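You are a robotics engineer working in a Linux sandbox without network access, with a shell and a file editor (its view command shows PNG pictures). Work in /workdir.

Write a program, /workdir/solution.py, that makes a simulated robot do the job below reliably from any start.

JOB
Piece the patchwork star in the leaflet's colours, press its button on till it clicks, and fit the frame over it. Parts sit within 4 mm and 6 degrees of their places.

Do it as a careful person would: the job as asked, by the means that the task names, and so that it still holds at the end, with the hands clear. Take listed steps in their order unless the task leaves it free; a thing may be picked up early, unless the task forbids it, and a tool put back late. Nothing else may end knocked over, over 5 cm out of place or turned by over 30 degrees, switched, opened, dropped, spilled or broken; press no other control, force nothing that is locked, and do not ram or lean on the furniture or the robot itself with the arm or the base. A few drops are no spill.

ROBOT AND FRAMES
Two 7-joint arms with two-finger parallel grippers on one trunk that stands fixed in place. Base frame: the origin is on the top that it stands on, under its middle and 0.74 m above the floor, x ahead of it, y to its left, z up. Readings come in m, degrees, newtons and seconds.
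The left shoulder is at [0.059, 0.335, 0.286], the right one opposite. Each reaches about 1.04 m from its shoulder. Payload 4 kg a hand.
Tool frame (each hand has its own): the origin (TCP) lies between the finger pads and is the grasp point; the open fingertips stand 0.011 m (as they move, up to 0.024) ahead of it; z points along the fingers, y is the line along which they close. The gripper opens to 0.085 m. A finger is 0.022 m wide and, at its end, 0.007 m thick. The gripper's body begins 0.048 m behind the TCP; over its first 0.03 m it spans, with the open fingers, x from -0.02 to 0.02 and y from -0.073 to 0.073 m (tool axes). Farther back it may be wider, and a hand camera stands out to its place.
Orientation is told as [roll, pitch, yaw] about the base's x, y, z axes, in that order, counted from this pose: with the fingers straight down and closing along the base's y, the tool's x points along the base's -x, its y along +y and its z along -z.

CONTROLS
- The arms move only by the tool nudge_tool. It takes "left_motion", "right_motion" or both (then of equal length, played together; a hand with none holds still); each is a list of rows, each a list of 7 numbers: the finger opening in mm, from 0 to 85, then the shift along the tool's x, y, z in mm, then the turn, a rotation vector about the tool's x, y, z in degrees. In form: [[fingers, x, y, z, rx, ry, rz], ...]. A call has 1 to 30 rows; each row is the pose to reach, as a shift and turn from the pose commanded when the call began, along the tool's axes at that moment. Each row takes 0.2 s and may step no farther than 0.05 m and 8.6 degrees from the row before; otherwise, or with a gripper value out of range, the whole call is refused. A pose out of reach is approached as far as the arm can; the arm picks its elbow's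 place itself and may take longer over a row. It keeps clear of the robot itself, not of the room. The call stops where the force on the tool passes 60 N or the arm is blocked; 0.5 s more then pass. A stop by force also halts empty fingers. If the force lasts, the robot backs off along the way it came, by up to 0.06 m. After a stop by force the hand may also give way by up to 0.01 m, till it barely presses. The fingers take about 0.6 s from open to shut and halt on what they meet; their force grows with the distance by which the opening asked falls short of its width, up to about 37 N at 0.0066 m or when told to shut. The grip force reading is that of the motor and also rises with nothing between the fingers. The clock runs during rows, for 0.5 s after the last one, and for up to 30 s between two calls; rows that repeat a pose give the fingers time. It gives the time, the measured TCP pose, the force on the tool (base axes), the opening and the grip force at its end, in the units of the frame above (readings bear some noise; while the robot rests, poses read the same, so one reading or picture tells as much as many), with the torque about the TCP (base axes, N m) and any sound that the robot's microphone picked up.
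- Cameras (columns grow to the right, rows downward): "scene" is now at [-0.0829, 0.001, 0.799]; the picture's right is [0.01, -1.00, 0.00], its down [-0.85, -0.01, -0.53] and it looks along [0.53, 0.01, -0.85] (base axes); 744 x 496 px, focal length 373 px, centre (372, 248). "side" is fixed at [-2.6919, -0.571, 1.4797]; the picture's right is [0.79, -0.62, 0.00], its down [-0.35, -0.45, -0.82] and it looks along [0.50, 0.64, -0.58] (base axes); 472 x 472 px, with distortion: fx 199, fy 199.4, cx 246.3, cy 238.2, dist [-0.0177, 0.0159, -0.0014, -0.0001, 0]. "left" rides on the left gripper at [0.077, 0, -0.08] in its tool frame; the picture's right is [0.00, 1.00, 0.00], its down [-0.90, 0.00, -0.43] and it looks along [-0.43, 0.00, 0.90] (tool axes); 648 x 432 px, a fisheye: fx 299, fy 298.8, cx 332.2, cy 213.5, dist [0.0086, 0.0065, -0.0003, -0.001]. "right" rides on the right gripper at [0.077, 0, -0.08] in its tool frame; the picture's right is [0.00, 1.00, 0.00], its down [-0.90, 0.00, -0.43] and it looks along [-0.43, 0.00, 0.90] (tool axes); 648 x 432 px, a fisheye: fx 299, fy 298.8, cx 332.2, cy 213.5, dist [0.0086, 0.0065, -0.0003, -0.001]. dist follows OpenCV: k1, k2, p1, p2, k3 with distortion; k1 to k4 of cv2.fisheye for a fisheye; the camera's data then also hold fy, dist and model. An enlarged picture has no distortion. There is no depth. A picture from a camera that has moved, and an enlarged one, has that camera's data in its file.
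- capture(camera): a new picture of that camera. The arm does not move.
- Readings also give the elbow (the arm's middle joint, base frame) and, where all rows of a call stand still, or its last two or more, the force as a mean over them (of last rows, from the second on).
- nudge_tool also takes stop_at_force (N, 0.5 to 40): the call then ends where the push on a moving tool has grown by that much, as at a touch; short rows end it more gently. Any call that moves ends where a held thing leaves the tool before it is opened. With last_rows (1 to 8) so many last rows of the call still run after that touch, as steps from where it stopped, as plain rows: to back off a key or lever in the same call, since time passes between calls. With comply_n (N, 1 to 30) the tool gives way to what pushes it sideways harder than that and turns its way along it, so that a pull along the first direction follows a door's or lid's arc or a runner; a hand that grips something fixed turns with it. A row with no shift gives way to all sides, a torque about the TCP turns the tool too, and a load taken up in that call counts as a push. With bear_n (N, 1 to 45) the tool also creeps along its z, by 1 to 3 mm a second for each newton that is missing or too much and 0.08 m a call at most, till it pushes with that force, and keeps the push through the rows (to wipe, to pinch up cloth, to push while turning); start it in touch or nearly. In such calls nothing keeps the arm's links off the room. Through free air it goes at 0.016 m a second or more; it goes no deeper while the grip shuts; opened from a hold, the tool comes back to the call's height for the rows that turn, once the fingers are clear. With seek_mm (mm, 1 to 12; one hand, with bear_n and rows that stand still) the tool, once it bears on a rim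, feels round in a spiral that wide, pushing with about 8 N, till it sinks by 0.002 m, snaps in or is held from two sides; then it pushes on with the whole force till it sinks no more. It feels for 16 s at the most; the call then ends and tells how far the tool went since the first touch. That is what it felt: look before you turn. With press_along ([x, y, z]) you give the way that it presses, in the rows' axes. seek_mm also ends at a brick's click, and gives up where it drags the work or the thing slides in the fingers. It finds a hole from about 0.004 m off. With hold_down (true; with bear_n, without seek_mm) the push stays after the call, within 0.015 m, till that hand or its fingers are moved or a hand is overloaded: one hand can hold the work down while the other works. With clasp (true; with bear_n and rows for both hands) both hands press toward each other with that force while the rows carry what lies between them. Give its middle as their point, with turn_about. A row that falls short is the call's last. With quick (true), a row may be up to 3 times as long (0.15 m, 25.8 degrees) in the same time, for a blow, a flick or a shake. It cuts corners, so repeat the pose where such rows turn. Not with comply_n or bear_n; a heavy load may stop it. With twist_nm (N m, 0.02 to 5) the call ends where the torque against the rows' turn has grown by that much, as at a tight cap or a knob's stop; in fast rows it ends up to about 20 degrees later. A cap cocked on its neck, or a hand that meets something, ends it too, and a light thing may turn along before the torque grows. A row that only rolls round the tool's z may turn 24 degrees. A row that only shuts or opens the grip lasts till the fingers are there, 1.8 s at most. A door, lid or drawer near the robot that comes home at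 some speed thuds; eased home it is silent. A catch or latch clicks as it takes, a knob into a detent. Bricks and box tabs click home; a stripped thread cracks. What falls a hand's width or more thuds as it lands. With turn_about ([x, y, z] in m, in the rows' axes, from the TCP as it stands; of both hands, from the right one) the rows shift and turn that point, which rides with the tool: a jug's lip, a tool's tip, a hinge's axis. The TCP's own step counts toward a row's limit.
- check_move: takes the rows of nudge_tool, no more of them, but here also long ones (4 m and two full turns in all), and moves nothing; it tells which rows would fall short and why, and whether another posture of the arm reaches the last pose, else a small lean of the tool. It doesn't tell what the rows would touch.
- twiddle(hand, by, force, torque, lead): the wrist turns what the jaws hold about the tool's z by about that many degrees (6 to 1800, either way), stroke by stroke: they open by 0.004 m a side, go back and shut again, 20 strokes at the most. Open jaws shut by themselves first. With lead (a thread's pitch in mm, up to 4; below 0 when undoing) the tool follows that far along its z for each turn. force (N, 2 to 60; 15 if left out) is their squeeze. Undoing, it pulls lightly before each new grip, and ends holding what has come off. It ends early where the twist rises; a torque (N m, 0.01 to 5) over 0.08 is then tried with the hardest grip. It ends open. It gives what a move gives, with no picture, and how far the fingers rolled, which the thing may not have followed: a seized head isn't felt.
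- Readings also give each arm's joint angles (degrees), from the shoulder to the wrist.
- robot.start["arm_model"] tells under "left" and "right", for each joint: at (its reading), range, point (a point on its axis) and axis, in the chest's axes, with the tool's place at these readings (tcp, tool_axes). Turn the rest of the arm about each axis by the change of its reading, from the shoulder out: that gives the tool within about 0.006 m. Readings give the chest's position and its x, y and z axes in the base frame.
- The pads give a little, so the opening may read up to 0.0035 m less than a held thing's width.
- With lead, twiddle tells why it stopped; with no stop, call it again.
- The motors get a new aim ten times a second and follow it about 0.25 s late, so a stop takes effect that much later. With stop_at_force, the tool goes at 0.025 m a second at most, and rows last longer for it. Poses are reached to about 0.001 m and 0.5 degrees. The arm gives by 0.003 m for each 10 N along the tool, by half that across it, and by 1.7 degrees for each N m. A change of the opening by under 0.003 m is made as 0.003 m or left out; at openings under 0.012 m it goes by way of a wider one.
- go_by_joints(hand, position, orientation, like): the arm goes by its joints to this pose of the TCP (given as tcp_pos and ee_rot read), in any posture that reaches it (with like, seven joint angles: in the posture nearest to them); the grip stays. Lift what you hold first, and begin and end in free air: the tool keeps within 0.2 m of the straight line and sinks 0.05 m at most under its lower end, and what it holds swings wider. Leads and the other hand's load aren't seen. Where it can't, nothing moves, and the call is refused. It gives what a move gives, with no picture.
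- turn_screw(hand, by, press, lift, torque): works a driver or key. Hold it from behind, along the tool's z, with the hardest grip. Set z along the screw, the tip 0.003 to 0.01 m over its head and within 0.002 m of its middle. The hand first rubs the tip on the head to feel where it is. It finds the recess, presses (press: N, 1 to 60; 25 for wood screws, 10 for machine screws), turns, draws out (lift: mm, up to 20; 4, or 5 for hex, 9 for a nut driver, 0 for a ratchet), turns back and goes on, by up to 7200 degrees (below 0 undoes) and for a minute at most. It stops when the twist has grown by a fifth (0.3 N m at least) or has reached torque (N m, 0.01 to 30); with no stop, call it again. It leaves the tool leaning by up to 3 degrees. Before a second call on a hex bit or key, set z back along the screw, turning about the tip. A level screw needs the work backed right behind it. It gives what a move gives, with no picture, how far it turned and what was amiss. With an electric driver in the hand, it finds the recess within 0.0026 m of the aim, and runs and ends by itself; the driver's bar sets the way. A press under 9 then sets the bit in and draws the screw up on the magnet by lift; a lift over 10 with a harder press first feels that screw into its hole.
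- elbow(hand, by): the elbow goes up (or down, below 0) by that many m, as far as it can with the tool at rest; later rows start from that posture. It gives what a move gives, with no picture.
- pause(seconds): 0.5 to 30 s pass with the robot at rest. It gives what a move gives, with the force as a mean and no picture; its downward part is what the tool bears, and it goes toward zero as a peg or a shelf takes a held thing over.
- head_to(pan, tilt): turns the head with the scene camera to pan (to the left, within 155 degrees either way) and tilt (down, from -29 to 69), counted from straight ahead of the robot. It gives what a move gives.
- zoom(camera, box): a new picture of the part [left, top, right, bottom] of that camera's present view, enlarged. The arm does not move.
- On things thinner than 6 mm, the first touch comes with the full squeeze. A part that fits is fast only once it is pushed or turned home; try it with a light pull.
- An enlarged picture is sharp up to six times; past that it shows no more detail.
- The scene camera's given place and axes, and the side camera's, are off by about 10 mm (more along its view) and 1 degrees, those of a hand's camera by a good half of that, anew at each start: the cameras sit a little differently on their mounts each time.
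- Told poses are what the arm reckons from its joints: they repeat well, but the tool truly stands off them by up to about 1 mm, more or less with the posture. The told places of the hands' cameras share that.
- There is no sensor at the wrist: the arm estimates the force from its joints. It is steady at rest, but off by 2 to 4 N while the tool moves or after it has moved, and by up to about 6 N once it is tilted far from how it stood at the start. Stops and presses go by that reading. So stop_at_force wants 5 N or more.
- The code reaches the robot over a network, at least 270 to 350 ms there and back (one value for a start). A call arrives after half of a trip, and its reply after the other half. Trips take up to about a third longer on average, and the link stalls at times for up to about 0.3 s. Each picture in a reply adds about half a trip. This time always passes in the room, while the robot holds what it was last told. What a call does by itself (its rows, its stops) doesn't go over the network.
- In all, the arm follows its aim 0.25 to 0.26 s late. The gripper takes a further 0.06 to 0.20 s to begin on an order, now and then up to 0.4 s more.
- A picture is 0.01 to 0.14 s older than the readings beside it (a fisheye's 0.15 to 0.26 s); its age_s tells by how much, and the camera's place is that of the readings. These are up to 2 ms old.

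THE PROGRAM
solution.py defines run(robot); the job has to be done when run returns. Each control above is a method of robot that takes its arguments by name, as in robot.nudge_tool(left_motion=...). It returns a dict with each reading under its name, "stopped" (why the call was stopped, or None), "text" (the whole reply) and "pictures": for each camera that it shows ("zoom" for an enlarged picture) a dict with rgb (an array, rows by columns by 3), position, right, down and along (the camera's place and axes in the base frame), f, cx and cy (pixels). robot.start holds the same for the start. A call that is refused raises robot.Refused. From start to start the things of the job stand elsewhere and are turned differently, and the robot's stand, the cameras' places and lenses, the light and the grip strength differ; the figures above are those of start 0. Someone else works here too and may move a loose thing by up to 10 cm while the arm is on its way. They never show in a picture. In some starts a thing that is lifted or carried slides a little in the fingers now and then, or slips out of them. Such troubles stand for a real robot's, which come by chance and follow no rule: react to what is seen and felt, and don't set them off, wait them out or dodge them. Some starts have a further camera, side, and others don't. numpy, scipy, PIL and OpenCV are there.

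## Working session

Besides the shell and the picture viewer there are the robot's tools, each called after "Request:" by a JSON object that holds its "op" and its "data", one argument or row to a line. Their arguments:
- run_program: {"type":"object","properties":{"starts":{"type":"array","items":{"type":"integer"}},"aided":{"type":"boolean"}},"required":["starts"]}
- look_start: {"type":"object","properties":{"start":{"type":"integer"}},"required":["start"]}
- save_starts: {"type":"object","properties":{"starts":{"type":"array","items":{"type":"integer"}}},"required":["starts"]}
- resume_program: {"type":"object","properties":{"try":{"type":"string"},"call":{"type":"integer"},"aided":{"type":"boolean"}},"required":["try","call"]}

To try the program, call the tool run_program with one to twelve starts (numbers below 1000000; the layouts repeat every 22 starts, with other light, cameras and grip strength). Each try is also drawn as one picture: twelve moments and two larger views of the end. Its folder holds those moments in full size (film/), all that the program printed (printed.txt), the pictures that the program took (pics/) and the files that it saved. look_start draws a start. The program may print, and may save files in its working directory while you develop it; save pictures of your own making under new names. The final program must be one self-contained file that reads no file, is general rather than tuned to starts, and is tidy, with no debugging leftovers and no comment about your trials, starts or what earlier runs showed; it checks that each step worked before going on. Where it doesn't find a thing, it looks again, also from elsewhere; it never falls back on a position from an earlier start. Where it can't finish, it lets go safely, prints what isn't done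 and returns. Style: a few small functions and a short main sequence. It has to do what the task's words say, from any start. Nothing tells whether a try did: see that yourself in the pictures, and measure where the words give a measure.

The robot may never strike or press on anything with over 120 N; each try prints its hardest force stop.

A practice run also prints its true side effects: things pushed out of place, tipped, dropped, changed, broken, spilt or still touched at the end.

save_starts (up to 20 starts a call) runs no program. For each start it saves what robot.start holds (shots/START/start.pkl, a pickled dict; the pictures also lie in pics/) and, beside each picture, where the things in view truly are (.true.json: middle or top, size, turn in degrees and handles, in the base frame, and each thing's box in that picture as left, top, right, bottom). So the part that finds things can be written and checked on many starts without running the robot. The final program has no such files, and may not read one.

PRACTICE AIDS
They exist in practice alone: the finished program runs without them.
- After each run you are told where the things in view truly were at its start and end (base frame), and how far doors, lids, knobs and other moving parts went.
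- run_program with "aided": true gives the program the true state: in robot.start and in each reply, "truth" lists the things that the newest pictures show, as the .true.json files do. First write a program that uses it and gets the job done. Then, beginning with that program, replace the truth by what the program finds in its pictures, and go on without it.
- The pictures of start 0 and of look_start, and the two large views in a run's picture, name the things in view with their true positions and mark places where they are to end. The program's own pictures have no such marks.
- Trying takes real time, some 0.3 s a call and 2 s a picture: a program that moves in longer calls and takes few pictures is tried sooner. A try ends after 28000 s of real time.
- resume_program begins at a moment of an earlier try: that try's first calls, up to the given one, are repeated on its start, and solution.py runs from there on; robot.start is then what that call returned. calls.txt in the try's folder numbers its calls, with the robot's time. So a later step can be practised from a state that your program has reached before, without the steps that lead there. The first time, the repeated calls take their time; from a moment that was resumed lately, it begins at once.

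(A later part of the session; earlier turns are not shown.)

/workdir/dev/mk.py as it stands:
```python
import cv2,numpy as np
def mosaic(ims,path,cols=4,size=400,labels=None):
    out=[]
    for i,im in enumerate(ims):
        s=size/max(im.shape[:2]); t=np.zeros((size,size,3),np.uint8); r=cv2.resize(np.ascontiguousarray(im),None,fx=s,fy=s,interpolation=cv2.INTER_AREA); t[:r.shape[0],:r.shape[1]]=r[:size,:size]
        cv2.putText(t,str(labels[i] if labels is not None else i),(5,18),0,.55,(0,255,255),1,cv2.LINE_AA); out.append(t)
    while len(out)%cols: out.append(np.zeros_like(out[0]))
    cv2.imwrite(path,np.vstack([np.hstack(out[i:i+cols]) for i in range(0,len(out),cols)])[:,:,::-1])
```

```bash
cd /workdir && cat src/a_models.py src/b_vision.py
```

```text
"""Pieces the patchwork star, presses its button on and fits the frame.

Lengths are in mm, angles in degrees, poses are 4 x 4 matrices in the base frame. Each part is found by its colour
and outline, and then measured by fitting the edges of its model to a picture from the hand that works on it.
"""
from dataclasses import dataclass
from itertools import product

import cv2
import numpy as np
from numpy.linalg import inv, norm
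from scipy.spatial import ConvexHull
from scipy.spatial.transform import Rotation


# ---------------------------------------------------------------- geometry

def pose(x=0.0, y=0.0, z=0.0, rx=0.0, ry=0.0, rz=0.0):
    """The pose with this shift and this rotation vector."""
    return pose_of([x, y, z], Rotation.from_rotvec([rx, ry, rz], degrees=True).as_matrix())


def pose_of(position, axes):
    matrix = np.eye(4)
    matrix[:3, :3], matrix[:3, 3] = axes, position
    return matrix


def apply(matrix, points):
    return np.asarray(points, float) @ matrix[:3, :3].T + matrix[:3, 3]


def turn_of(matrix):
    return Rotation.from_matrix(matrix[:3, :3]).as_rotvec(degrees=True)


def tilt_of(matrix):
    return np.degrees(np.arccos(np.clip(matrix[2, 2], -1, 1)))


def heading(vector):
    return np.degrees(np.arctan2(vector[1], vector[0]))


def direction(angle):
    return np.array([np.cos(np.radians(angle)), np.sin(np.radians(angle))])


def raised(matrix, height):
    return pose(z=height) @ matrix


def apart(first, second):
    """The level distance between two poses."""
    return norm(first[:2, 3] - second[:2, 3])


def corners(sides, inset=0.0):
    """The corners of a convex outline whose sides are given as (direction of the normal, distance)."""
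    normals = np.array([direction(angle) for angle, _ in sides])
    offsets = np.array([distance - inset for _, distance in sides])
    return np.array([np.linalg.solve(normals[[i - 1, i]], offsets[[i - 1, i]]) for i in range(len(sides))])


def regular(count, distance):
    return [(360 * i / count, distance) for i in range(count)]


# ---------------------------------------------------------------- models

class Shape:
    """A rigid model: short edges to look for in pictures, and convex solids for sight lines and clearance."""

    def __init__(self, name, sides=(), height=0.0, symmetry=360, stride=10.0):
        self.name, self.sides, self.height, self.symmetry, self.stride = name, sides, height, symmetry, stride
        self.radius = norm(corners(sides), axis=1).max() if sides else 0.0
        self.ends, self.faces, self.creases, self.solids = [], [], [], []

    def add_edge(self, start, end, faces, crease=False):
        """An edge shows where it is the outline; a crease also where both of its faces are in view."""
        count = int(round(norm(np.subtract(end, start)) / self.stride + 0.25))
        cuts = np.linspace(start, end, count + 1)
        self.ends += list(zip(cuts, cuts[1:]))
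        self.faces += [faces] * count
        self.creases += [crease] * count

    def add_solid(self, points):
        self.solids.append(np.unique(ConvexHull(points).equations.round(5), axis=0))

    def loft(self, profile, creases=(), sides=None, hollow=False):
        """Adds a body, or a ring of bars, with this profile of (inset, height) all round the outline."""
        sides = sides or self.sides
        rings = np.array([np.c_[corners(sides, inset), np.full(len(sides), z)] for inset, z in profile])
        steps = np.diff(profile + profile[:1], axis=0)
        steps = [steps[-1], *steps] if hollow else [(-1, 0), *steps[:-1], (1, 0)]
        for i, (angle, _) in enumerate(sides):
            following = (i + 1) % len(sides)
            normals = [[*direction(angle) * up, inward] for inward, up in steps]
            for k, ring in enumerate(rings):
                self.add_edge(ring[i], ring[following], normals[k:k + 2], k in creases)
            if hollow:
                self.add_solid(rings[:, [i, following]].reshape(-1, 3))
            else:
                self.add_edge(rings[1, i], rings[-2, i], [[*direction(a), 0] for a in (sides[i - 1][0], angle)])
        if not hollow:
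            self.add_solid(rings.reshape(-1, 3))
        return self


@dataclass(eq=False)
class Thing:
    shape: Shape
    pose: np.ndarray
    colour: str = ""

    def __str__(self):
        return f"{self.colour} {self.shape.name}"

    def at(self, where):
        return Thing(self.shape, where, self.colour)

    @property
    def middle(self):
        return apply(self.pose, [0, 0, self.shape.height / 2])

    def outline(self, height=0.0, inset=0.0):
        """Points all round the thing at this height."""
        ring = corners(self.shape.sides, inset)
        ring = np.linspace(ring, np.roll(ring, 1, axis=0), 4, endpoint=False).reshape(-1, 2)
        return apply(self.pose, np.c_[ring, np.full(len(ring), height)])

    def distance(self, points):
        """How far each point lies outside the thing."""
        local = apply(inv(self.pose), points)
        return np.min([(local @ solid[:, :3].T + solid[:, 3]).max(1) for solid in self.shape.solids], axis=0)

    def hides(self, points, eye, margin):
        """Which points the thing, grown by the margin, hides from the eye."""
        local, eye = apply(inv(self.pose), points), apply(inv(self.pose), eye)
        hidden = np.zeros(len(points), bool)
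        for solid in self.shape.solids:
            rate = (eye - local) @ solid[:, :3].T + 1e-9
            crossing = (margin - solid[:, 3] - local @ solid[:, :3].T) / rate
            enters = np.where(rate < 0, crossing, 0).max(1, initial=0)
            hidden |= enters < np.where(rate > 0, crossing, 1).min(1, initial=1)
        return hidden


PATCH_PROFILE = [(1.5, 0), (0, 2.8), (0, 12.5), (0.05, 18), (1.8, 20)]
SQUARE = Shape("square", regular(4, 24.6), 20, 90).loft(PATCH_PROFILE, [2])
TRIANGLE = Shape("triangle", [(0, 17.05), (90, 31.35), (135, 12.16), (225, 12.16), (270, 31.35)], 20)
TRIANGLE.loft(PATCH_PROFILE, [2])
DIAMOND = Shape("diamond", [(0, 42), (67.5, 17.28), (112.5, 17.28), (180, 42), (247.5, 17.28), (292.5, 17.28)], 20, 180)
DIAMOND.loft(PATCH_PROFILE, [2])
BUTTON = Shape("button", regular(24, 11.93), 13.5, 15, 3).loft([(1.3, 0), (0, 1.3), (0, 9.8), (7, 13.2)], [2])
FRAME = Shape("frame", regular(4, 110), 31.2, 90, 16)
FRAME.loft([(0, 0), (0, 20.2), (14.3, 20.2), (14.3, 0)], hollow=True)
FRAME.loft([(0, 20.2), (0, 28.2), (3, 31.2), (26.15, 31.2), (27.65, 29.2), (27.65, 20.2)], [1, 2, 3, 4], hollow=True)
TRAY = Shape("tray", [(0, 110.85), (90, 110.85), (180, 110.85), (270, 132.8)], 0, 360, 16)
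TRAY.loft([(1, -12), (0, -11), (0, -1), (1, 0)])
TRAY.loft([(0, 0), (0, 14.2), (7.7, 14.2), (8.9, 11.7), (8.9, 0)], [1, 2, 3], regular(4, 94.8), hollow=True)
TRAY.loft([(0, 0), (0, 1), (0, 25), (1.2, 27)], sides=regular(12, 2.95))
TRAY_FLOOR = 12.0  # above the mat
PIN_TOP = 27.0  # above the tray's floor
FABRICS = {"cream": SQUARE, "pink": TRIANGLE, "red": DIAMOND, "blue": DIAMOND, "orange": DIAMOND, "green": DIAMOND}
PARTS = {**FABRICS, "brass": BUTTON, "brown": FRAME}
# The patches' places in the tray's frame, which has its origin at the foot of the pin and the name plate toward -y.
PLACES = {SQUARE: [pose(rz=turn) @ pose(60.3, 60.3) for turn in range(0, 360, 90)],
          TRIANGLE: [pose(rz=turn) @ pose(67.75) for turn in range(0, 360, 90)],
          DIAMOND: [pose(rz=22.5 + turn) @ pose(46.2) for turn in range(0, 360, 45)]}


def fingertip(gap):
    """How far the fingertips stand ahead of the TCP: their links swing them forward as they close."""
    return np.sqrt(57.5 ** 2 - (gap / 2 - 5.5) ** 2) - 33.12


def fingers(gap):
    """The two fingers in the tool frame, with the edges of their pads that the hand's camera sees."""
    shape, tip = Shape("fingers", stride=6), fingertip(gap)
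    root = tip - 37.5
    for side in (1, -1):
        face, rubber, back, link = (side * (gap / 2 + depth) for depth in (0, 1.57, 6.6, 30))
        for start, end in [((11, back, root), (11, back, tip - 4)), ((11, rubber, root), (11, rubber, tip - 5)),
                           ((-11, face, root), (-11, face, tip - 6)), ((7, face, tip), (-7, face, tip)),
                           ((11, rubber, root), (11, back, root))]:
            shape.add_edge(start, end, [[1, 0, 0], [-1, 0, 0]])
        shape.add_solid(list(product((-11, 11), (face, back), (root, tip))))
        shape.add_solid([(x, y, z) for x in (-8, 8) for y, z in
                         [(back, tip - 5), (back + 6 * side, tip - 5), (link, root - 25), (back, root - 25)]])
        shape.add_solid([(x, y, z) for x in (-13, 13) for y, z in
                         [(rubber, root), (link, root - 3), (75 * side, -65), (15 * side, -65)]])
    shape.add_solid(list(product((-25, 25), (-60, 60), (-100, -50))))
    return shape


def hand_points(gap):
    """The points of the fingers, the gripper's body and the camera that would touch something first."""
    tip, face = fingertip(gap), gap / 2
    half = [(x, face + depth, tip - back) for x, back in [(-11, 4), (-7, 0), (0, 0), (7, 0), (11, 4)] for depth in (0, 6.6)]
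    half += [(x, face + depth, tip - back) for x in (-8, 8) for depth, back in [(12, 8), (30, 38)]]
    half += [(-20, 73, -48), (20, 73, -48), (100, 45, -68)]
    return np.r_[half, np.multiply(half, (1, -1, 1))]


# ---------------------------------------------------------------- pictures

# colour: the ranges of its hue, saturation and value
COLOURS = {"red": ((-12, 18), (0.43, 1), (0.4, 1)), "orange": ((19, 62), (0.25, 1), (0.5, 1)),
           "green": ((75, 165), (0.17, 1), (0.35, 1)), "blue": ((190, 250), (0.2, 1), (0.33, 1)),
           "pink": ((-45, 24), (0.08, 0.47), (0.55, 1)), "cream": ((30, 100), (0, 0.42), (0.55, 1)),
           "brass": ((25, 62), (0.3, 1), (0.42, 1)), "brown": ((5, 36), (0.25, 1), (0.12, 0.9)),
           "wooden": ((18, 60), (0.25, 1), (0.25, 1)), "mat": ((-90, 270), (0, 0.3), (0.03, 0.55))}


class View:
    """An undistorted picture and the pose of the camera that took it."""

    def __init__(self, picture, correction=np.eye(4)):
        axes = Rotation.from_matrix(np.c_[picture["right"], picture["down"], picture["along"]]).as_matrix()
        self.pose = pose_of(1000 * np.array(picture["position"]), axes) @ correction
        self.eye = self.pose[:3, 3]
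        self.rgb = np.float32(picture["rgb"])
        self.focal, self.centre = picture["f"], np.array([picture["cx"], picture["cy"]]) - 0.5

    def project(self, points):
        local = apply(inv(self.pose), points)
        return local[..., :2] / np.maximum(local[..., 2:], 1e-3) * self.focal + self.centre

    def rays(self, pixels):
        local = np.c_[(pixels - self.centre) / self.focal, np.ones(len(pixels))]
        return local @ self.pose[:3, :3].T / norm(local, axis=1, keepdims=True)

    def shows(self, pixels, border=4):
        return ((pixels > border) & (pixels < np.array(self.rgb.shape[1::-1]) - 1 - border)).all(-1)

    def sample(self, pixels, border=cv2.BORDER_REPLICATE):
        return cv2.remap(self.rgb, np.float32(np.clip(pixels, -9, 9999)), None, cv2.INTER_LINEAR, borderMode=border)


def has_colour(rgb, colour):
    hue, saturation, value = np.moveaxis(cv2.cvtColor(np.float32(rgb) / 255, cv2.COLOR_RGB2HSV), -1, 0)
    channels = (hue + 90) % 360 - 90, saturation, np.minimum(value, 1)
    inside = np.all([(low <= c) & (c <= high) for c, (low, high) in zip(channels, COLOURS[colour])], axis=0)
    glare = (value > 0.92) & (saturation < 0.3 if colour == "brass" else saturation < 0.1)
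    return inside | glare if colour in ("pink", "cream", "brass") else inside


def outline_score(filling, ground, shape, yaw, cell):
    """At each place, up to 1: how well the one mask fills the shape's outline and the other surrounds it."""
    half = int((shape.radius + 20) / cell)

    def filled(inset):
        outline = corners(shape.sides, inset) @ pose(rz=yaw)[:2, :2].T / cell + half
        return cv2.fillConvexPoly(np.zeros((2 * half + 1,) * 2, np.float32), np.int32(outline * 16), 1, shift=4)

    inside, around = filled(cell / 2), filled(-8 - cell) - filled(-2)
    if shape is FRAME:
        inside, around = inside - filled(27), around + filled(40) - filled(50)
    return sum(cv2.filter2D(np.float32(mask), -1, area / area.sum(), borderType=cv2.BORDER_CONSTANT)
               for mask, area in ((filling, inside), (ground, around))) - 1


def patterned(above, cell):
    """Where a view from above shows a fine pattern: that tells orange fabric from wood."""
    blue = np.log(above[..., 2] + 25)
    detail = cv2.GaussianBlur(blue, (0, 0), 0.7 / cell) - cv2.GaussianBlur(blue, (0, 0), 1.6 / cell)
    return cv2.medianBlur(np.abs(detail), 5) > 0.015


def spot(view, shape, colour, middle, radius, least=0.45):
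    """Things of this shape and colour that stand about as high as the middle: (score, rough thing), best first."""
    cell = 3.0 if shape in (TRAY, FRAME) else 1.25
    steps = np.arange(-radius, radius, cell)
    x, y = np.meshgrid(middle[0] + steps, middle[1] + steps)
    above = view.sample(view.project(np.dstack([x, y, np.full_like(x, middle[2] + shape.height - 3)])),
                        cv2.BORDER_CONSTANT)
    smooth = cv2.GaussianBlur(above, (0, 0), 1.5 / cell)
    filling = has_colour(smooth, colour) & (patterned(above, cell) if colour == "orange" else True)
    ground = has_colour(smooth, "mat") if shape is TRAY else ~filling
    yaws = np.arange(0, shape.symmetry, 5)
    scores = np.array([outline_score(filling, ground, shape, yaw, cell) for yaw in yaws])
    best, found = scores.max(0), []
    while best.max() > least and len(found) < 12:
        i, j = np.unravel_index(best.argmax(), best.shape)
        where = pose(x[i, j], y[i, j], middle[2], rz=yaws[scores[:, i, j].argmax()])
        found.append((best[i, j], Thing(shape, where, colour)))
        best[np.hypot(x - x[i, j], y - y[i, j]) < 1.5 * min(distance for _, distance in shape.sides)] = 0
    return found


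def visible_edges(view, thing, others):
    """The ends, in the thing's own frame, of those of its edges that should show in the view."""
    ends = np.array(thing.shape.ends)
    facing = np.einsum("nfk,nk->nf", thing.shape.faces, apply(inv(thing.pose), view.eye) - ends[:, 0]) > 0
    pixels = view.project(apply(thing.pose, ends))
    drawn = (facing.sum(1) == 1) | (facing.all(1) & thing.shape.creases)
    ends = ends[drawn & view.shows(pixels).all(1) & (norm(pixels[:, 1] - pixels[:, 0], axis=1) > 1.5)]
    middles = apply(thing.pose, ends.mean(1))
    hidden = thing.hides(middles, view.eye, -0.05)
    for other in others:
        hidden |= other.hides(middles, view.eye, 0.3)
    return ends[~hidden]


def picture_edges(view, pixels, normals, reach, keep=6):
    """Across each stretch of pixels: the offsets of the strongest colour steps, and their weights from 0 to 1."""
    offsets = np.arange(-reach - 2, reach + 2.1, 0.5)
    along = np.linspace(pixels[:, 0], pixels[:, 1], 14, axis=1)[:, 1:-1]
    grid = along[:, :, None] + offsets[:, None] * normals[:, None, None]
    colours = view.sample(grid.reshape(-1, len(offsets), 2)).reshape(*grid.shape[:3], 3).mean(1)
    step = norm(np.sqrt(colours[:, 4:] + 10) - np.sqrt(colours[:, :-4] + 10), axis=2)
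    before, here, after = step[:, :-2], step[:, 1:-1], step[:, 2:]
    peaks = here * (here >= cv2.dilate(step, np.ones((1, 7)))[:, 1:-1])
    exact = offsets[3:-3] + 0.25 * np.clip((after - before) / np.maximum(2 * here - before - after, 1e-6), -1, 1)
    order = np.argsort(-peaks, axis=1)[:, :keep]
    strength = np.take_along_axis(peaks, order, 1) ** 2
    return np.take_along_axis(exact, order, 1), strength / (strength + 0.1 + 0.1 * strength[:, :1])


def best_shift(slopes, offsets, weights):
    """The shift, each part from -1 to 1, that lays the most model edges on picture edges; and their share."""
    def agreement(shifts, width):
        misses = np.float32(shifts @ slopes.T)[..., None] - np.float32(offsets)
        return np.float32(weights) / (1 + (misses / np.float32(width)) ** 2)

    random, rows = np.random.default_rng(0), np.arange(len(slopes))
    shifts = random.uniform(-1, 1, (2000, 6)) * random.uniform(0.2, 1, (2000, 1))
    for width in np.geomspace(max(norm(slopes, axis=1).mean() / 4, 1.0), 0.7, 7):
        scores = agreement(shifts, width).max(2).mean(1) - 0.01 * (shifts ** 2).sum(1)
        elite = shifts[np.argsort(-scores)[:40]]
        scatter = np.linalg.cholesky(inv(slopes.T @ slopes * 3 / (len(slopes) * width ** 2) + 12 * np.eye(6)))
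        shifts = np.r_[elite, np.clip(elite.repeat(20, 0) + random.normal(size=(800, 6)) @ scatter.T, -1.2, 1.2)]
    shift = elite[0]
    for _ in range(8):
        match = agreement(shift, 0.8)
        weighted = slopes.T * match.max(1) ** 2
        shift = np.linalg.solve(weighted @ slopes + np.eye(6), weighted @ offsets[rows, match.argmax(1)])
    return shift, agreement(shift, 1.2).max(1).mean()


def fit(view, thing, spread, others=(), passes=(1.0, 0.3), pivot=np.eye(4)):
    """The thing's pose as its edges show it, and the share of the edges that were found.

    The spread tells how far to search: three shifts and three turns, of a pivot that is given in the thing's frame.
    """
    def stepped(step):
        return where @ pivot @ pose(*step) @ inv(pivot)

    where, support = thing.pose, 0.0
    for share in passes:
        ends, span = visible_edges(view, thing.at(where), others), share * np.array(spread, float)
        if len(ends) < 8:
            return where, 0.0
        pixels, middles = view.project(apply(where, ends)), ends.mean(1)
        normals = (pixels[:, 1] - pixels[:, 0]) @ [[0, -1], [1, 0]]
        normals /= norm(normals, axis=1, keepdims=True)
        moved = np.array([view.project(apply(stepped(step), middles)) for step in np.diag(span / 100)])
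        slopes = 100 * ((moved - view.project(apply(where, middles))) * normals).sum(2).T
        reach = int(np.clip(1.2 * norm(slopes, axis=1).max(), 6, 160))
        shift, support = best_shift(slopes, *picture_edges(view, pixels, normals, reach))
        where = stepped(shift * span)
    return where, support


def star_in_panel(view, window):
    """The diamonds' colours in a drawing of the framed star, given the corners of the frame's window, or None."""
    def colours(mapping, points):
        cloud = np.array(points)[:, None] + list(product((-6, -3, 0, 3, 6), repeat=2))
        return view.sample(cv2.perspectiveTransform(np.float32(cloud), mapping)).mean(1)

    heights = view.rays(window)[:, 2]
    window = np.roll(window, -np.argmin(heights + np.roll(heights, 1)), axis=0)  # the name plate is drawn lowest
    upright = cv2.getPerspectiveTransform(np.float32(corners(regular(4, 82))), window)
    seen = {shape: colours(upright, [place[:2, 3] for place in places])[None] for shape, places in PLACES.items()}
    gain = np.array([225, 210, 175]) / seen[SQUARE].mean((0, 1))
    names = ("red", "blue", "orange", "green")
    matches = np.array([has_colour(seen[DIAMOND] * gain, name)[0] for name in names])
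    if (matches.sum(1) == 2).all() and (matches.sum(0) == 1).all() and np.ptp(seen[SQUARE] * gain, axis=1).max() < 70:
        return [names[i] for i in matches.argmax(0)]
    return None


def star_in_leaflet(view):
    """The diamonds' colours, in the order of their places, from the largest framed star in the view, or None."""
    light = cv2.morphologyEx(cv2.GaussianBlur(view.rgb.max(2), (0, 0), 1), cv2.MORPH_CLOSE, np.ones((5, 5)))
    windows = []
    for level in range(50, 170, 10):
        outlines, _ = cv2.findContours(np.uint8(light > level), cv2.RETR_LIST, cv2.CHAIN_APPROX_SIMPLE)
        for hull in (cv2.convexHull(outline, clockwise=True) for outline in outlines if cv2.contourArea(outline) > 900):
            window = np.float32(cv2.approxPolyDP(hull, 0.03 * cv2.arcLength(hull, True), True)[:, 0])
            if len(window) == 4 and view.shows(window).all():
                windows.append(window)
    readings = [(cv2.contourArea(window), star_in_panel(view, window)) for window in windows]
    stars = [star for _, star in readings if star]
    return max(stars, key=lambda star: sum(area for area, other in readings if other == star), default=None)
```

```bash
cd /workdir && cat src/c_arm.py src/d_bench.py
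```

```text
# ---------------------------------------------------------------- arms

DOWNWARD = np.diag([-1.0, 1.0, -1.0, 1.0])  # the tool's axes at zero roll, pitch and yaw
TOLD_MOUNT = pose(77, 0, -80, ry=-25.5) @ pose(rz=90)  # the hand's camera in the tool frame
SIGHT = pose(77, 0, -80, ry=-10)  # its z axis is the middle of what that camera sees clear of the fingers
OPEN = 85.0


class Trouble(Exception):
    """A step that did not work."""


def tool_pose(position, yaw, lean=0.0):
    """The fingers point down, leaning about their closing line, and the camera looks toward the yaw."""
    return pose(*position, rz=yaw) @ pose(ry=lean) @ DOWNWARD


class Arm:
    """One arm with its gripper and its camera. Its aim is the commanded pose, its pose the measured one."""

    def __init__(self, robot, side):
        self.robot, self.side = robot, side
        self.read(robot.start)
        self.aim, self.opening, self.mount, self.calibrated = self.pose, OPEN, TOLD_MOUNT, False
        model, self.lens = robot.start["arm_model"][side], robot.start["pictures"][side]
        joints = 1000 * np.array([*model["point"][1::2], model["tcp"]])
        self.shoulder = joints[0] + 1000 * np.array(robot.start["chest position"])
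        self.upper_arm, self.forearm, self.hand = norm(np.diff(joints, axis=0), axis=1)
        self.mirror = np.sign(self.shoulder[1])

    def read(self, reply):
        turn = Rotation.from_euler("xyz", reply[f"{self.side}_ee_rot"], degrees=True).as_matrix()
        self.pose = pose_of(1000 * np.array(reply[f"{self.side}_tcp_pos"]), turn) @ DOWNWARD
        self.gap = 1000 * reply[f"{self.side}_finger_gap"]
        self.joints = reply[f"{self.side}_joint angles"]
        self.force = np.array(reply[f"{self.side}_force"])
        self.report = reply["text"]
        return reply["stopped"]

    def strain(self, tool):
        """How near to its limits the arm stands at this pose, with the elbow up: over 1 is out of reach."""
        reach = tool[:3, 3] - self.hand * tool[:3, 2] - self.shoulder
        span, longest = norm(reach), self.upper_arm + self.forearm - 18
        if not 290 < span < longest:
            return np.inf
        hinge = np.r_[direction(heading(reach) + 90), 0]
        drop = np.arccos((span ** 2 + self.forearm ** 2 - self.upper_arm ** 2) / (2 * span * self.forearm))
        forearm = (np.cos(drop) * reach + np.sin(drop) * np.cross(hinge, reach)) / span
        bend = np.degrees(np.arccos(forearm @ tool[:3, 2]))
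        wrist = np.cross(forearm, tool[:3, 2])
        roll = np.degrees(np.arctan2(wrist @ tool[:3, 0], -wrist @ tool[:3, 1]))
        return max((span / longest) ** 3, abs(bend - 65) / 47, abs(roll) / 155, 1.3 - wrist @ hinge / norm(wrist),
                   abs(self.winding(tool) - 180) / 165)

    def winding(self, tool):
        """The tool's yaw from the arm's own direction, from 0 to 360; the wrist cannot roll through 0."""
        return (heading(tool[:3, 1]) - 90 - heading(tool[:3, 3] - self.shoulder)) % 360

    def wound(self):
        """The present winding, on that side of 0 or 360 on which the wrist stands."""
        winding = self.winding(self.aim)
        return winding + 360 * round((180 - self.mirror * self.joints[6] - winding) / 360)

    def path(self, goals, stride):
        """Poses a row apart through the goals, rolling the wrist the way that its range allows."""
        here, wound, poses = self.aim, self.wound(), []
        for goal in goals:
            swing = (heading(goal[:3, 3] - self.shoulder) - heading(here[:3, 3] - self.shoulder) + 180) % 360 - 180
            roll = (heading(goal[:3, 1]) - heading(here[:3, 1]) + 180) % 360 - 180
            if abs(roll - swing) > 10:
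                roll = self.winding(goal) - wound + swing
            shift, lean = goal[:3, 3] - here[:3, 3], turn_of(inv(pose(rz=roll) @ here) @ goal)
            count = int(max(norm(shift) / stride, np.hypot(roll, norm(lean)) / 7.5)) + 1
            for share in np.arange(1, count + 1) / count:
                axes = pose(rz=share * roll) @ here @ pose(0, 0, 0, *share * lean)
                poses.append(pose_of(here[:3, 3] + share * shift, axes[:3, :3]))
            here, wound = goal, wound + roll - swing
        return poses

    def move(self, *goals, opening=None, stride=45.0, **options):
        """Goes through the goals and rests at the last; tells why it stopped early, if it did."""
        self.opening = self.opening if opening is None else float(np.clip(opening, 0, OPEN))
        poses, stopped = self.path(goals or [self.aim], stride), None
        poses += poses[-1:]
        while poses and not stopped:
            steps = inv(self.aim) @ poses[:30]
            rows = [[self.opening, *step[:3, 3].tolist(), *turn_of(step).tolist()] for step in steps]
            stopped = self.read(self.robot.nudge_tool(**{f"{self.side}_motion": rows}, **options))
            self.aim, poses = poses[len(rows) - 1], poses[len(rows):]
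            miss = inv(self.aim) @ self.pose
            if norm(miss[:3, 3]) > 4 + 0.4 * norm(self.force) or norm(turn_of(miss)) > 3:
                stopped = stopped or "the arm fell short"
            if stopped:
                self.aim = self.pose
        return stopped

    def go(self, *goals, **options):
        """A move through free air, which has to arrive. It also mends what a stop left unknown of the aim."""
        stopped = self.move(*goals, **options)
        if stopped:
            raise Trouble(stopped)
        miss = inv(self.aim) @ self.pose
        self.aim = self.aim @ pose(*0.3 * miss[:3, 3], *0.3 * turn_of(miss))

    def park(self):
        outward = 20 * self.mirror
        beside = tool_pose([*self.shoulder[:2] + 400 * direction(outward), 370], outward + np.clip(self.wound(), 90, 270))
        self.move(raised(self.aim, max(0, 260 - self.aim[2, 3])), beside)

    def look(self, point, radius):
        """An enlarged picture of what lies within the radius of the point."""
        ray, field = apply(inv(self.pose @ self.mount), point), np.array([[-1, -0.8], [1, 0.6]])
        middle = np.clip(ray[:2] / ray[2], *0.7 * field)
        low, high = (np.clip(middle + side * radius / ray[2], *field) for side in (-1, 1))
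        rays = np.array([low, (high[0], low[1]), (low[0], high[1]), high])
        slant = norm(rays, axis=1, keepdims=True)
        x, y = (self.lens["f"] * rays * np.arctan(slant) / slant + [self.lens["cx"], self.lens["cy"]]).T
        box = [max(0, int(edge)) for edge in (max(x[::2]), max(y[:2]), min(x[1::2]), min(y[2:]))]
        view = View(self.robot.zoom(camera=self.side, box=box)["pictures"]["zoom"], inv(TOLD_MOUNT) @ self.mount)
        self.pose = view.pose @ inv(self.mount)
        return view

    def fingers(self):
        return Thing(fingers(self.gap), self.pose)

    def find_mount(self):
        """Finds how the camera truly sits on the hand, from where it sees the finger pads."""
        view = self.look(self.pose[:3, 3], self.gap / 2 + 30)
        seen, support = fit(view, self.fingers(), (20, 16, 20, 2, 2, 2), passes=(1, 0.5, 0.25, 0.25))
        if support > 0.65:
            self.mount = inv(seen) @ view.pose
        return support > 0.65


# ---------------------------------------------------------------- what is where

class Bench:
    """The arms and what is known of the kit. Wanted and laid parts are in the tray's frame, a load in the tool's."""

    def __init__(self, robot):
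        self.robot, self.arms = robot, [Arm(robot, "left"), Arm(robot, "right")]
        self.arm = self.tray = self.load = None
        self.wanted, self.laid, self.loose, self.homes, self.mirages = [], [], [], [], []

    def missing(self):
        return [part for part in self.wanted if part not in self.laid]

    def in_tray(self, part):
        return part.at(self.tray.pose @ part.pose)

    def in_hand(self):
        return self.load.at(self.arm.pose @ self.load.pose)

    def things(self, but=None):
        laid = [self.in_tray(part) for part in self.laid if part is not but]
        return [thing for thing in (self.tray, *laid, *self.loose) if thing is not but]

    def in_the_way(self, thing, but=None):
        """What may hide some of the thing from the working hand's camera."""
        near = [other for other in self.things(but)
                if apart(other.pose, thing.pose) < other.shape.radius + thing.shape.radius + 10]
        return [self.arm.fingers(), *near, *([self.in_hand()] if self.load else [])]

    def clearance(self, points, but=None):
        return min(thing.distance(points).min() for thing in self.things(but)
                   if thing is self.tray or norm(points - thing.middle, axis=1).min() < thing.shape.radius + 25)

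    def viewpoint(self, arm, point, distance, turns=(90, 270)):
        """An easy tool pose from which the camera looks down on the point, and how awkward it is."""
        options = []
        for turn, slant in product(turns, (0, 12, -12, 24, -24, 36)):
            tool = tool_pose(point, heading(self.tray.pose[:3, 0]) + turn, slant) @ pose(z=-distance) @ inv(SIGHT)
            roll = abs(arm.winding(tool) - arm.wound())
            options.append((tool, max(arm.strain(tool), 0.85) + abs(slant) / 200 + roll / 4000))
        return min(options, key=lambda option: option[1])

    def use(self, arm):
        """Gives the work to this arm; the other one gets out of its way."""
        if arm is not self.arm:
            self.arms[arm is self.arms[0]].park()
            self.arm = arm
            arm.go(self.viewpoint(arm, self.tray.middle, 340, range(0, 360, 45))[0], opening=OPEN)
        if not arm.calibrated:
            calibrate(self)

    def overlook(self, point, distance, radius, turns=(90, 270)):
        """A picture of the point from above, taken by the working hand unless the other reaches much better."""
        self.use(min(self.arms, key=lambda arm: self.viewpoint(arm, point, distance, turns)[1] - 0.15 * (arm is self.arm)))
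        self.arm.go(self.viewpoint(self.arm, point, distance, turns)[0], opening=OPEN)
        return self.arm.look(point, radius)


def spot_tray(bench):
    """Finds roughly where the tray stands, with the head's camera."""
    for pan, tilt in [(0, 55), (35, 55), (-35, 55), (0, 40)]:
        bench.robot.head_to(pan=pan, tilt=tilt)
        view = View(bench.robot.capture(camera="scene")["pictures"]["scene"])
        for _, tray in spot(view, TRAY, "wooden", (450, 0, 20), 600, 0.35):
            return tray
        for arm in bench.arms:
            arm.park()
        bench.arm = None
    raise Trouble("the tray is not to be seen")


def tray_in(bench, view):
    """The tray's pose, from a picture that shows all of it."""
    def merit(trial):
        name_plate = view.sample(view.project(apply(trial[0], [[(x, -122, 0) for x in range(-100, 101, 10)]])))
        return trial[1] - has_colour(name_plate, "mat").mean()

    for _, rough in spot(view, TRAY, "wooden", bench.tray.middle, 280, 0.35):
        guesses = [rough.at(rough.pose @ pose(y=-11, rz=turn) @ pose(y=11)) for turn in range(0, 360, 90)]
        best = max((fit(view, guess, (12, 12, 8, 0, 0, 4), [bench.arm.fingers()]) for guess in guesses), key=merit)
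        if merit(best) > 0.42:
            return best[0]
    raise Trouble("the tray is not where it was")


def calibrate(bench):
    """Finds the mount of the working hand's camera, then turns it till opposite views of the tray agree."""
    arm, sightings = bench.arm, []
    first = min(range(0, 180, 15), key=lambda turn: sum(
        bench.viewpoint(arm, bench.tray.middle, 320, [turn + half])[1] for half in (0, 180)))
    turns = sorted((first, first + 180), key=lambda turn: abs(
        arm.winding(bench.viewpoint(arm, bench.tray.middle, 320, [turn])[0]) - arm.wound()))
    for turn in turns:
        arm.go(bench.viewpoint(arm, bench.tray.middle, 320, [turn])[0], opening=OPEN)
        if arm.find_mount():
            break
    else:
        raise Trouble(f"the {arm.side} camera does not show its fingers")
    for turn in turns:
        arm.go(bench.viewpoint(arm, bench.tray.middle, 320, [turn])[0])
        bench.tray.pose = tray_in(bench, arm.look(bench.tray.middle, 190))
        swings = [np.cross(axis, bench.tray.middle - arm.pose[:3, 3]) for axis in arm.pose[:3, :2].T]
        sightings.append((bench.tray.middle, np.radians(swings).T))
    (one, one_rate), (other, other_rate) = sightings
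    tilt = np.linalg.solve((one_rate - other_rate)[:2], (other - one)[:2])
    if norm(tilt) > 1.5:
        raise Trouble("the views of the tray do not agree")
    arm.mount, arm.calibrated = pose(0, 0, 0, *tilt) @ arm.mount, True
    bench.tray.pose = pose(*other_rate @ tilt) @ bench.tray.pose


def find_tray(bench):
    bench.tray = spot_tray(bench)
    bench.use(min(bench.arms, key=lambda arm: norm(bench.tray.middle - arm.shoulder)))


def read_leaflet(bench):
    """The parts at their places in the tray, in the leaflet's order and colours."""
    for turn, lean in product((0, -30, 30, -75, 75, 180), (-22, -10)):
        around = bench.tray.pose @ pose(rz=turn)
        tool = around @ tool_pose([60, 20, 220], 90, lean)
        if bench.arm.strain(tool) < 1:
            bench.arm.go(tool)
            star = star_in_leaflet(bench.arm.look(apply(around, [80, 270, 50]), 200))
            if star:
                return [*(Thing(SQUARE, place, "cream") for place in PLACES[SQUARE]),
                        *(Thing(TRIANGLE, place, "pink") for place in PLACES[TRIANGLE]),
                        *(Thing(DIAMOND, place, colour) for place, colour in zip(PLACES[DIAMOND], star)),
                        Thing(BUTTON, pose(z=DIAMOND.height), "brass"), Thing(FRAME, pose(), "brown")]
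    raise Trouble("the leaflet cannot be read")


def survey(bench, turns=(90, 270)):
    """Looks over the mat for the parts that are not yet laid."""
    needed, leads = [part.colour for part in bench.missing()], []
    for along in (290, 0, -290):
        point = apply(bench.tray.pose, [along, -40, -TRAY_FLOOR])
        view = bench.overlook(point, 400, 250, turns)
        leads += [lead for colour in set(needed) for lead in spot(view, PARTS[colour], colour, point, 270)]
    bench.loose = []
    for _, part in sorted(leads, key=lambda lead: any(apart(lead[1].pose, m) < 12 for m in bench.mirages) - lead[0]):
        twins = [bench.in_tray(other) for other in bench.laid if other.colour == part.colour]
        if part.colour in needed and all(apart(part.pose, other.pose) > 25 for other in bench.loose + twins):
            needed.remove(part.colour)
            bench.loose.append(part)
    bench.homes = bench.homes or [part.pose for part in bench.loose]


def level_spread(part, shift, turn):
    return shift, shift, 0, 0, 0, 0 if part.shape is BUTTON else turn


def measure(bench, part):
    """Measures a loose part from the hand that hovers over it."""
    view, others = bench.arm.look(part.middle, part.shape.radius + 35), bench.in_the_way(part, part)
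    trials = []
    for level in bench.tray.middle[2] + np.array([-TRAY_FLOOR, 0, DIAMOND.height]):
        for score, rough in spot(view, part.shape, part.colour, (*part.middle[:2], level), part.shape.radius + 35, 0.3)[:1]:
            trials.append(fit(view, rough, level_spread(part, 6, 6), others))
    trials.append(fit(view, part, level_spread(part, 6, 6), others))
    where, support = max(trials, key=lambda trial: trial[1])
    if support < 0.5:
        bench.mirages.append(part.pose)
        raise Trouble(f"the {part} is not where it was seen")
    part.pose = where


def measure_load(bench):
    """Measures how the load sits in the fingers, where it may have slid."""
    arm, part = bench.arm, bench.in_hand()
    view = arm.look(part.middle, part.shape.radius + 15)
    pivot = inv(bench.load.pose) @ pose(z=fingertip(arm.gap) - 4)
    where, support = fit(view, part, (6, 1.5, 5, 1, 10, 1.5), [arm.fingers()], (1, 0.5, 0.3), pivot)
    if support < 0.45:
        raise Trouble(f"the {part} has slid too far in the fingers")
    bench.load.pose = inv(arm.pose) @ where


def measure_tray(bench):
    """Measures the tray again from close by, as it is loose."""
    view = bench.arm.look(bench.tray.middle, 150)
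    where, support = fit(view, bench.tray, (4, 4, 1, 0, 0, 2), bench.in_the_way(bench.tray, bench.tray))
    if support < 0.45:
        raise Trouble("the tray has moved")
    bench.tray.pose = where


def misfit(bench, part):
    """The pose of a part that has been put in, relative to its place."""
    there = bench.in_tray(part)
    view = bench.arm.look(there.middle, part.shape.radius + 15)
    where, support = fit(view, there, (4, 4, 6, 5, 5, 5), bench.in_the_way(there, part))
    if support < 0.4:
        raise Trouble(f"the {part} is not in its place")
    return inv(there.pose) @ where
```

```bash
cd /workdir && cat src/e_job.py && cat dev/footer.py dev/dbg.py
```

```text
# ---------------------------------------------------------------- handling

# shape: its width between the pads, heights for the fingertips on it, and poses whose y axis is a closing line
GRIPS = {SQUARE: (49.2, (12, 15), [pose(rz=turn) for turn in range(0, 360, 90)]),
         TRIANGLE: (34.3, (12, 15), [pose(rz=turn) for turn in (90, 270)]),
         DIAMOND: (34.5, (12, 15), [pose(rz=turn) for turn in (22.5, 157.5, 202.5, 337.5)]),
         BUTTON: (23.9, (2.5, 5), [pose(rz=turn) for turn in range(0, 360, 45)]),
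         FRAME: (27.6, (21.5,), [pose(rz=turn) @ pose(y=96.2, rz=flip)
                                 for turn in range(0, 360, 90) for flip in (0, 180)])}


def over(bench, tool):
    """The tool pose raised so far that the hand and its load pass over everything on the mat."""
    lowest = apply(tool, [0, 0, 36])[2]
    if bench.load:
        lowest = bench.load.at(tool @ bench.load.pose).outline()[:, 2].min()
    tops = [thing.outline(thing.shape.height)[:, 2].max() for thing in bench.things()]
    return raised(tool, max(*tops, bench.tray.middle[2] + PIN_TOP) + 11 - lowest)


def grips_on(bench, part):
    """The ways to take a loose part: (awkwardness, arm, tool pose in the part's frame, opening on the way in)."""
    width, heights, lines = GRIPS[part.shape]
    for line, lean in product(lines, (0, 8, 16, 24, 32, -8, -16, -24)):
        for rank, (height, margin) in enumerate(product(heights, (16, 6))):
            grip = line @ tool_pose([0, 0, height], 0, lean) @ pose(z=-fingertip(width))
            tool = part.pose @ grip
            hand = apply(tool, np.r_[hand_points(width), hand_points(width + margin)])
            if hand[:, 2].min() > part.outline()[:, 2].min() + 1 and bench.clearance(hand, part) > 0.7:
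                for arm in bench.arms:
                    strain = max(arm.strain(tool), arm.strain(raised(tool, 50)))
                    roll = abs(arm.winding(tool) - arm.wound())
                    if strain < 1:
                        yield (max(strain, 0.8) + max(lean / 60, -lean / 40) + roll / 3000 + 0.3 * rank
                               + 0.3 * (arm is not bench.arm), arm, grip, width + margin)
                break


def free_spots(bench, part):
    """Poses on the mat, where parts lay at first or nearer to the tray, that have room for this one."""
    mat = bench.tray.middle[2] - TRAY_FLOOR
    for home, share in product(bench.homes, (1, 0.8)):
        where = pose(*(share * home[:2, 3] + (1 - share) * bench.tray.middle[:2]), mat, rz=heading(part.pose[:3, 0]))
        if bench.clearance(np.vstack([part.at(where).outline(8, inset) for inset in (-10, 0, 10)]), part) > 2:
            yield where


def plan(bench, part, place):
    """The easiest way to bring the part to its place, or else nearer to it: (arm, grip, opening, goal)."""
    grips = list(grips_on(bench, part))
    there = [bench.tray.pose @ place.pose @ pose(rz=turn) for turn in range(0, 360, max(part.shape.symmetry, 45))]
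    for goals in (there, free_spots(bench, part)):
        options = []
        for goal, (cost, arm, grip, opening) in product(goals, grips):
            strain = max(arm.strain(goal @ grip), arm.strain(raised(goal @ grip, 45)))
            roll = abs(arm.winding(goal @ grip) - arm.winding(part.pose @ grip))
            if strain < 1:
                options.append((cost + max(strain, 0.8) + roll / 1500 + apart(goal, bench.tray.pose) / 300,
                                arm, grip, opening, goal))
        if options:
            return min(options, key=lambda option: option[0])[1:]
    raise Trouble(f"the fingers cannot get at the {part}")


def pick(bench, part, place):
    """Takes a loose part, and tells the pose that it is to be brought to."""
    for look in range(4):
        arm, grip, opening, goal = plan(bench, part, place)
        hover = over(bench, part.pose @ grip)
        if look and apart(hover, arm.aim) < 10 and norm(turn_of(inv(hover) @ arm.aim)) < 12:
            break
        bench.use(arm)
        arm.go(hover, opening=opening)
        measure(bench, part)
    else:
        raise Trouble(f"the {part} does not lie still")
    width = GRIPS[part.shape][0]
    arm.go(raised(part.pose @ grip, 18), opening=opening)
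    arm.go(part.pose @ grip, stride=4, stop_at_force=10)
    arm.move(opening=width - 8)
    if abs(arm.gap - width) > 2:
        raise Trouble(f"the fingers have missed the {part}")
    bench.loose.remove(part)
    bench.load = part.at(inv(grip))
    return goal


def carry(bench, goal):
    arm = bench.arm
    arm.go(over(bench, arm.aim), over(bench, goal @ inv(bench.load.pose)), stride=30)
    if arm.gap < GRIPS[bench.load.shape][0] - 3:
        raise Trouble(f"the {bench.load} has slipped out")


def lower(bench, goal):
    """Lowers the load toward the goal for as far as the fingers have room; tells how far it stopped short."""
    arm, tool = bench.arm, goal @ inv(bench.load.pose)
    hand = apply(tool, np.r_[hand_points(arm.gap), hand_points(arm.gap + 8)])
    lift = next((lift for lift in np.arange(0.5, 14, 0.5) if bench.clearance(hand + [0, 0, lift]) > 0.8), None)
    if lift is None:
        raise Trouble(f"the {bench.load} sits too deep in the fingers")
    arm.go(raised(over(bench, tool), -8))
    stopped = arm.move(raised(tool, lift), stride=3, stop_at_force=10)
    return arm.pose[2, 3] - tool[2, 3] - lift if stopped else 0.0


def release(bench):
    arm, bench.load = bench.arm, None
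    arm.move(opening=arm.gap + 8)
    arm.go(raised(arm.aim, max(over(bench, arm.aim)[2, 3] - arm.aim[2, 3], 25)))


def press(bench, part, force):
    """Presses on a part with the shut fingers; tells whether it clicked."""
    arm, there = bench.arm, bench.in_tray(part)
    tool = tool_pose(apply(there.pose, [0, 0, part.shape.height]), heading(arm.aim[:3, 1]) - 90) @ pose(z=-fingertip(0))
    arm.go(raised(tool, 14), opening=0)
    arm.move(raised(tool, -0.3 * force), stride=1.5, stop_at_force=force)
    clicked = "click" in arm.report
    arm.go(over(bench, tool), opening=60)
    return clicked


def install(bench, place):
    """Brings the nearest fitting part to the place, or on its way there."""
    parts = [part for part in bench.loose if part.colour == place.colour]
    if not parts:
        raise Trouble(f"no {place} is to be seen")
    goal = inv(bench.tray.pose) @ pick(bench, min(parts, key=lambda part: apart(part.pose, bench.tray.pose)), place)
    carry(bench, bench.tray.pose @ goal)
    measure_load(bench)
    if apart(goal, place.pose) > 20:
        lower(bench, bench.tray.pose @ goal)
        bench.loose.append(place.at(bench.tray.pose @ goal))
        return release(bench)
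    measure_tray(bench)
    if lower(bench, bench.tray.pose @ goal) > (8 if place.shape is BUTTON else 3):
        raise Trouble(f"the {place} does not go in")
    if place.shape is BUTTON:
        bench.arm.move(raised(bench.arm.aim, -18), stride=1, stop_at_force=40)
        bench.arm.look(bench.tray.middle + [0, 0, 20], 30)
    release(bench)
    misfit(bench, place)
    bench.laid.append(place)


def let_go(bench):
    """Sets down what the working hand still holds, and lifts it clear."""
    arm = bench.arm
    if bench.load and abs(arm.gap - GRIPS[bench.load.shape][0]) < 3:
        spots = [spot for spot in free_spots(bench, bench.in_hand()) if arm.strain(spot @ inv(bench.load.pose)) < 1]
        goal = min(spots, key=lambda spot: apart(spot, arm.aim))
        carry(bench, goal)
        lower(bench, goal)
    release(bench)


def take_stock(bench):
    """After a trouble: finds out again where everything is."""
    let_go(bench)
    bench.tray.pose = tray_in(bench, bench.overlook(bench.tray.middle, 340, 230))
    survey(bench)


def run(robot):
    bench, troubles = Bench(robot), 0
    find_tray(bench)
    bench.wanted = read_leaflet(bench)
    survey(bench)
    while bench.missing() and troubles < 5:
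        try:
            install(bench, bench.missing()[0])
        except Trouble as trouble:
            print("Trouble:", trouble)
            troubles += 1
            take_stock(bench)
    bench.overlook(bench.tray.middle, 300, 140)
    if bench.missing():
        print("Not done:", ", ".join(map(str, bench.missing())))


import pickle as _pickle, traceback as _tb, time as _time, builtins as _b
_LOG=[]; _SUM=[]
def _log(*a): _LOG.append(' '.join(map(str,a)))
def print(*a):
    _log('>>',*a); _SUM.append(f'#{len(_REC.log)} '+' '.join(map(str,a))[:110])
def _l(v): return str(np.round(v,1).tolist()).replace(',','')
class _Rec:
    def __init__(s, robot):
        s._r=robot; s.start=robot.start; s.Refused=robot.Refused; s.log=[]
    def __getattr__(s, name):
        def call(**kw):
            r=getattr(s._r,name)(**kw)
            e=dict(r); e['pictures']={k:{**p,'rgb':None} for k,p in r['pictures'].items()}
            s.log.append((name,kw,e)); n=len(s.log)
            side=kw.get('hand') or ('left' if 'left_motion' in kw else 'right')
            if side+'_tcp_pos' in r:
                extra=[l[:100] for l in r['text'].split('\n') if not l.startswith(('time','left_','right_','chest','head')) and 'joints allow' not in l]
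                rows=kw.get(side+'_motion',[[0]])
                _log(f"#{n} t{r['time']} {name[:4] if name!='nudge_tool' else ''}{side[0]} n{len(rows)} g{rows[-1][0]:.0f}",_l(np.array(r[side+'_tcp_pos'])*1000),_l(r[side+'_ee_rot']),'F',_l(r[side+'_force']),'gap',round(r[side+'_finger_gap']*1000,1),'q',_l(np.int32(r[side+'_joint angles'])),*extra)
            return r
        return call
_FITS=[]
_fit=fit
def _plain(t): return (t.shape.name,t.colour,t.pose)
def fit(view,thing,spread,others=(),*a,**k):
    T,s=_fit(view,thing,spread,others,*a,**k); d=inv(thing.pose)@T; who=[f.name for f in _tb.extract_stack() if not f.name.startswith('<')][-2]
    _FITS.append(dict(n=len(_REC.log),who=who,view=view.pose,thing=_plain(thing),others=[_plain(o) for o in others],T=T,s=s))
    _log(f"#{len(_REC.log)} fit {who} {thing} s={s:.2f}",_l(T[:3,3]),f"yaw {heading(T[:3,0]):.1f} tilt {tilt_of(T):.1f} d",_l(np.r_[d[:3,3],turn_of(d)]))
    return T,s
_move=Arm.move
def _mv(s,*a,**k):
    r=_move(s,*a,**k); _LOG[-1]+=' OFF '+_l(s.pose[:3,3]-s.aim[:3,3])+_l(turn_of(s.pose@inv(s.aim))); return r
Arm.move=_mv
_cal=calibrate
def calibrate(b):
    _cal(b); a=b.arm; _log('mount',a.side,_l(a.mount[:3,3]-TOLD_MOUNT[:3,3]),np.round(turn_of(inv(TOLD_MOUNT)@a.mount),2),'tray',_l(b.tray.middle))
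_run=run
def run(robot):
    global _REC
    _REC=_Rec(robot); t0=_time.time()
    try: _run(_REC)
    except Exception: _log(_tb.format_exc()); _SUM.append('CRASH '+_tb.format_exc()[-400:])
    _pickle.dump((dict(robot.start),_REC.log,_FITS),open('log.pkl','wb')); open('log.txt','w').write('\n'.join(_LOG)+'\n')
    _b.print('\n'.join(_SUM[:6]+_SUM[6:][-2:]),'| real',round(_time.time()-t0),'cpu',round(_time.process_time()))
import sys,json,glob,pickle,time,os,re
sys.path.insert(0,'/workdir/dev')
from mk import mosaic
for _f in sorted(glob.glob('/workdir/src/[a-z]_*.py')): exec(compile(open(_f).read(),_f,'exec'))
np.set_printoptions(suppress=True,precision=2,linewidth=170)
def v6(T): return np.r_[T[:3,3],turn_of(T)]
def overlay(view,things,others=(),im=None,col=(0,255,0)):
    im=np.uint8(view.rgb).copy() if im is None else im
    for t in things:
        for e in view.project(apply(t.pose,visible_edges(view,t,[o for o in others if o is not t]))):
            a,b=e[0]*.7+e[1]*.3,e[0]*.3+e[1]*.7
            cv2.line(im,tuple(np.int32(a*16).tolist()),tuple(np.int32(b*16).tolist()),col,1,cv2.LINE_AA,4)
    return im
SH={s.name:s for s in (SQUARE,TRIANGLE,DIAMOND,BUTTON,FRAME,TRAY)}
class Run:
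    def __init__(s,name):
        s.d=glob.glob(f'/workdir/runs/{name}')[0]; s.name=s.d.split('/')[-1]
        s.start,L,s.fits=pickle.load(open(s.d+'/log.pkl','rb')); s.L=[None]+L
        fs=sorted((f for f in glob.glob(s.d+'/pics/*.png') if '/000_' not in f),key=lambda f:int(f.split('/')[-1].split('_')[0]))
        ns=[n for n in range(1,len(s.L)) for _ in s.L[n][2]['pictures']]; assert len(ns)==len(fs),(len(ns),len(fs)); s.files=dict(zip(ns,fs))
    def view(s,n):
        p=dict(next(iter(s.L[n][2]['pictures'].values()))); p['rgb']=cv2.imread(s.files[n])[:,:,::-1]
        fs=[f for f in s.fits if s.L[f['n']][1].get('camera')==s.L[n][1]['camera']]
        if not fs: return View(p)
        f=min(fs,key=lambda f:abs(f['n']-n)+1000*(f['n']<n)); q=dict(next(iter(s.L[f['n']][2]['pictures'].values()))); q['rgb']=p['rgb']
        return View(p,inv(View(q).pose)@f['view'])
    def gap(s,n):
        side=s.L[n][1]['camera']
        return next((1000*s.L[k][2][side+'_finger_gap'] for k in range(n,0,-1) if side+'_finger_gap' in s.L[k][2]),85.2)
    def thing(s,t,n): return Thing(fingers(s.gap(n)) if t[0]=='fingers' else SH[t[0]],t[2],t[1])
    def case(s,f): return s.view(f['n']),s.thing(f['thing'],f['n']),[s.thing(o,f['n']) for o in f['others']]
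    def shot(s,n):
        fs=[f for f in s.fits if f['n']==n]
        if not fs: return np.uint8(s.view(n).rgb)
        im=None
        for nm in {f['thing'][:2] for f in fs}:
            f=max((f for f in fs if f['thing'][:2]==nm),key=lambda f:f['s']); v,t,o=s.case(f); im=overlay(v,[t.at(f['T'])],o,im)
        return im
def runs(pat): return [Run(d.split('/')[-1]) for d in sorted(glob.glob('/workdir/runs/'+pat)) if os.path.exists(d+'/log.pkl')]
```

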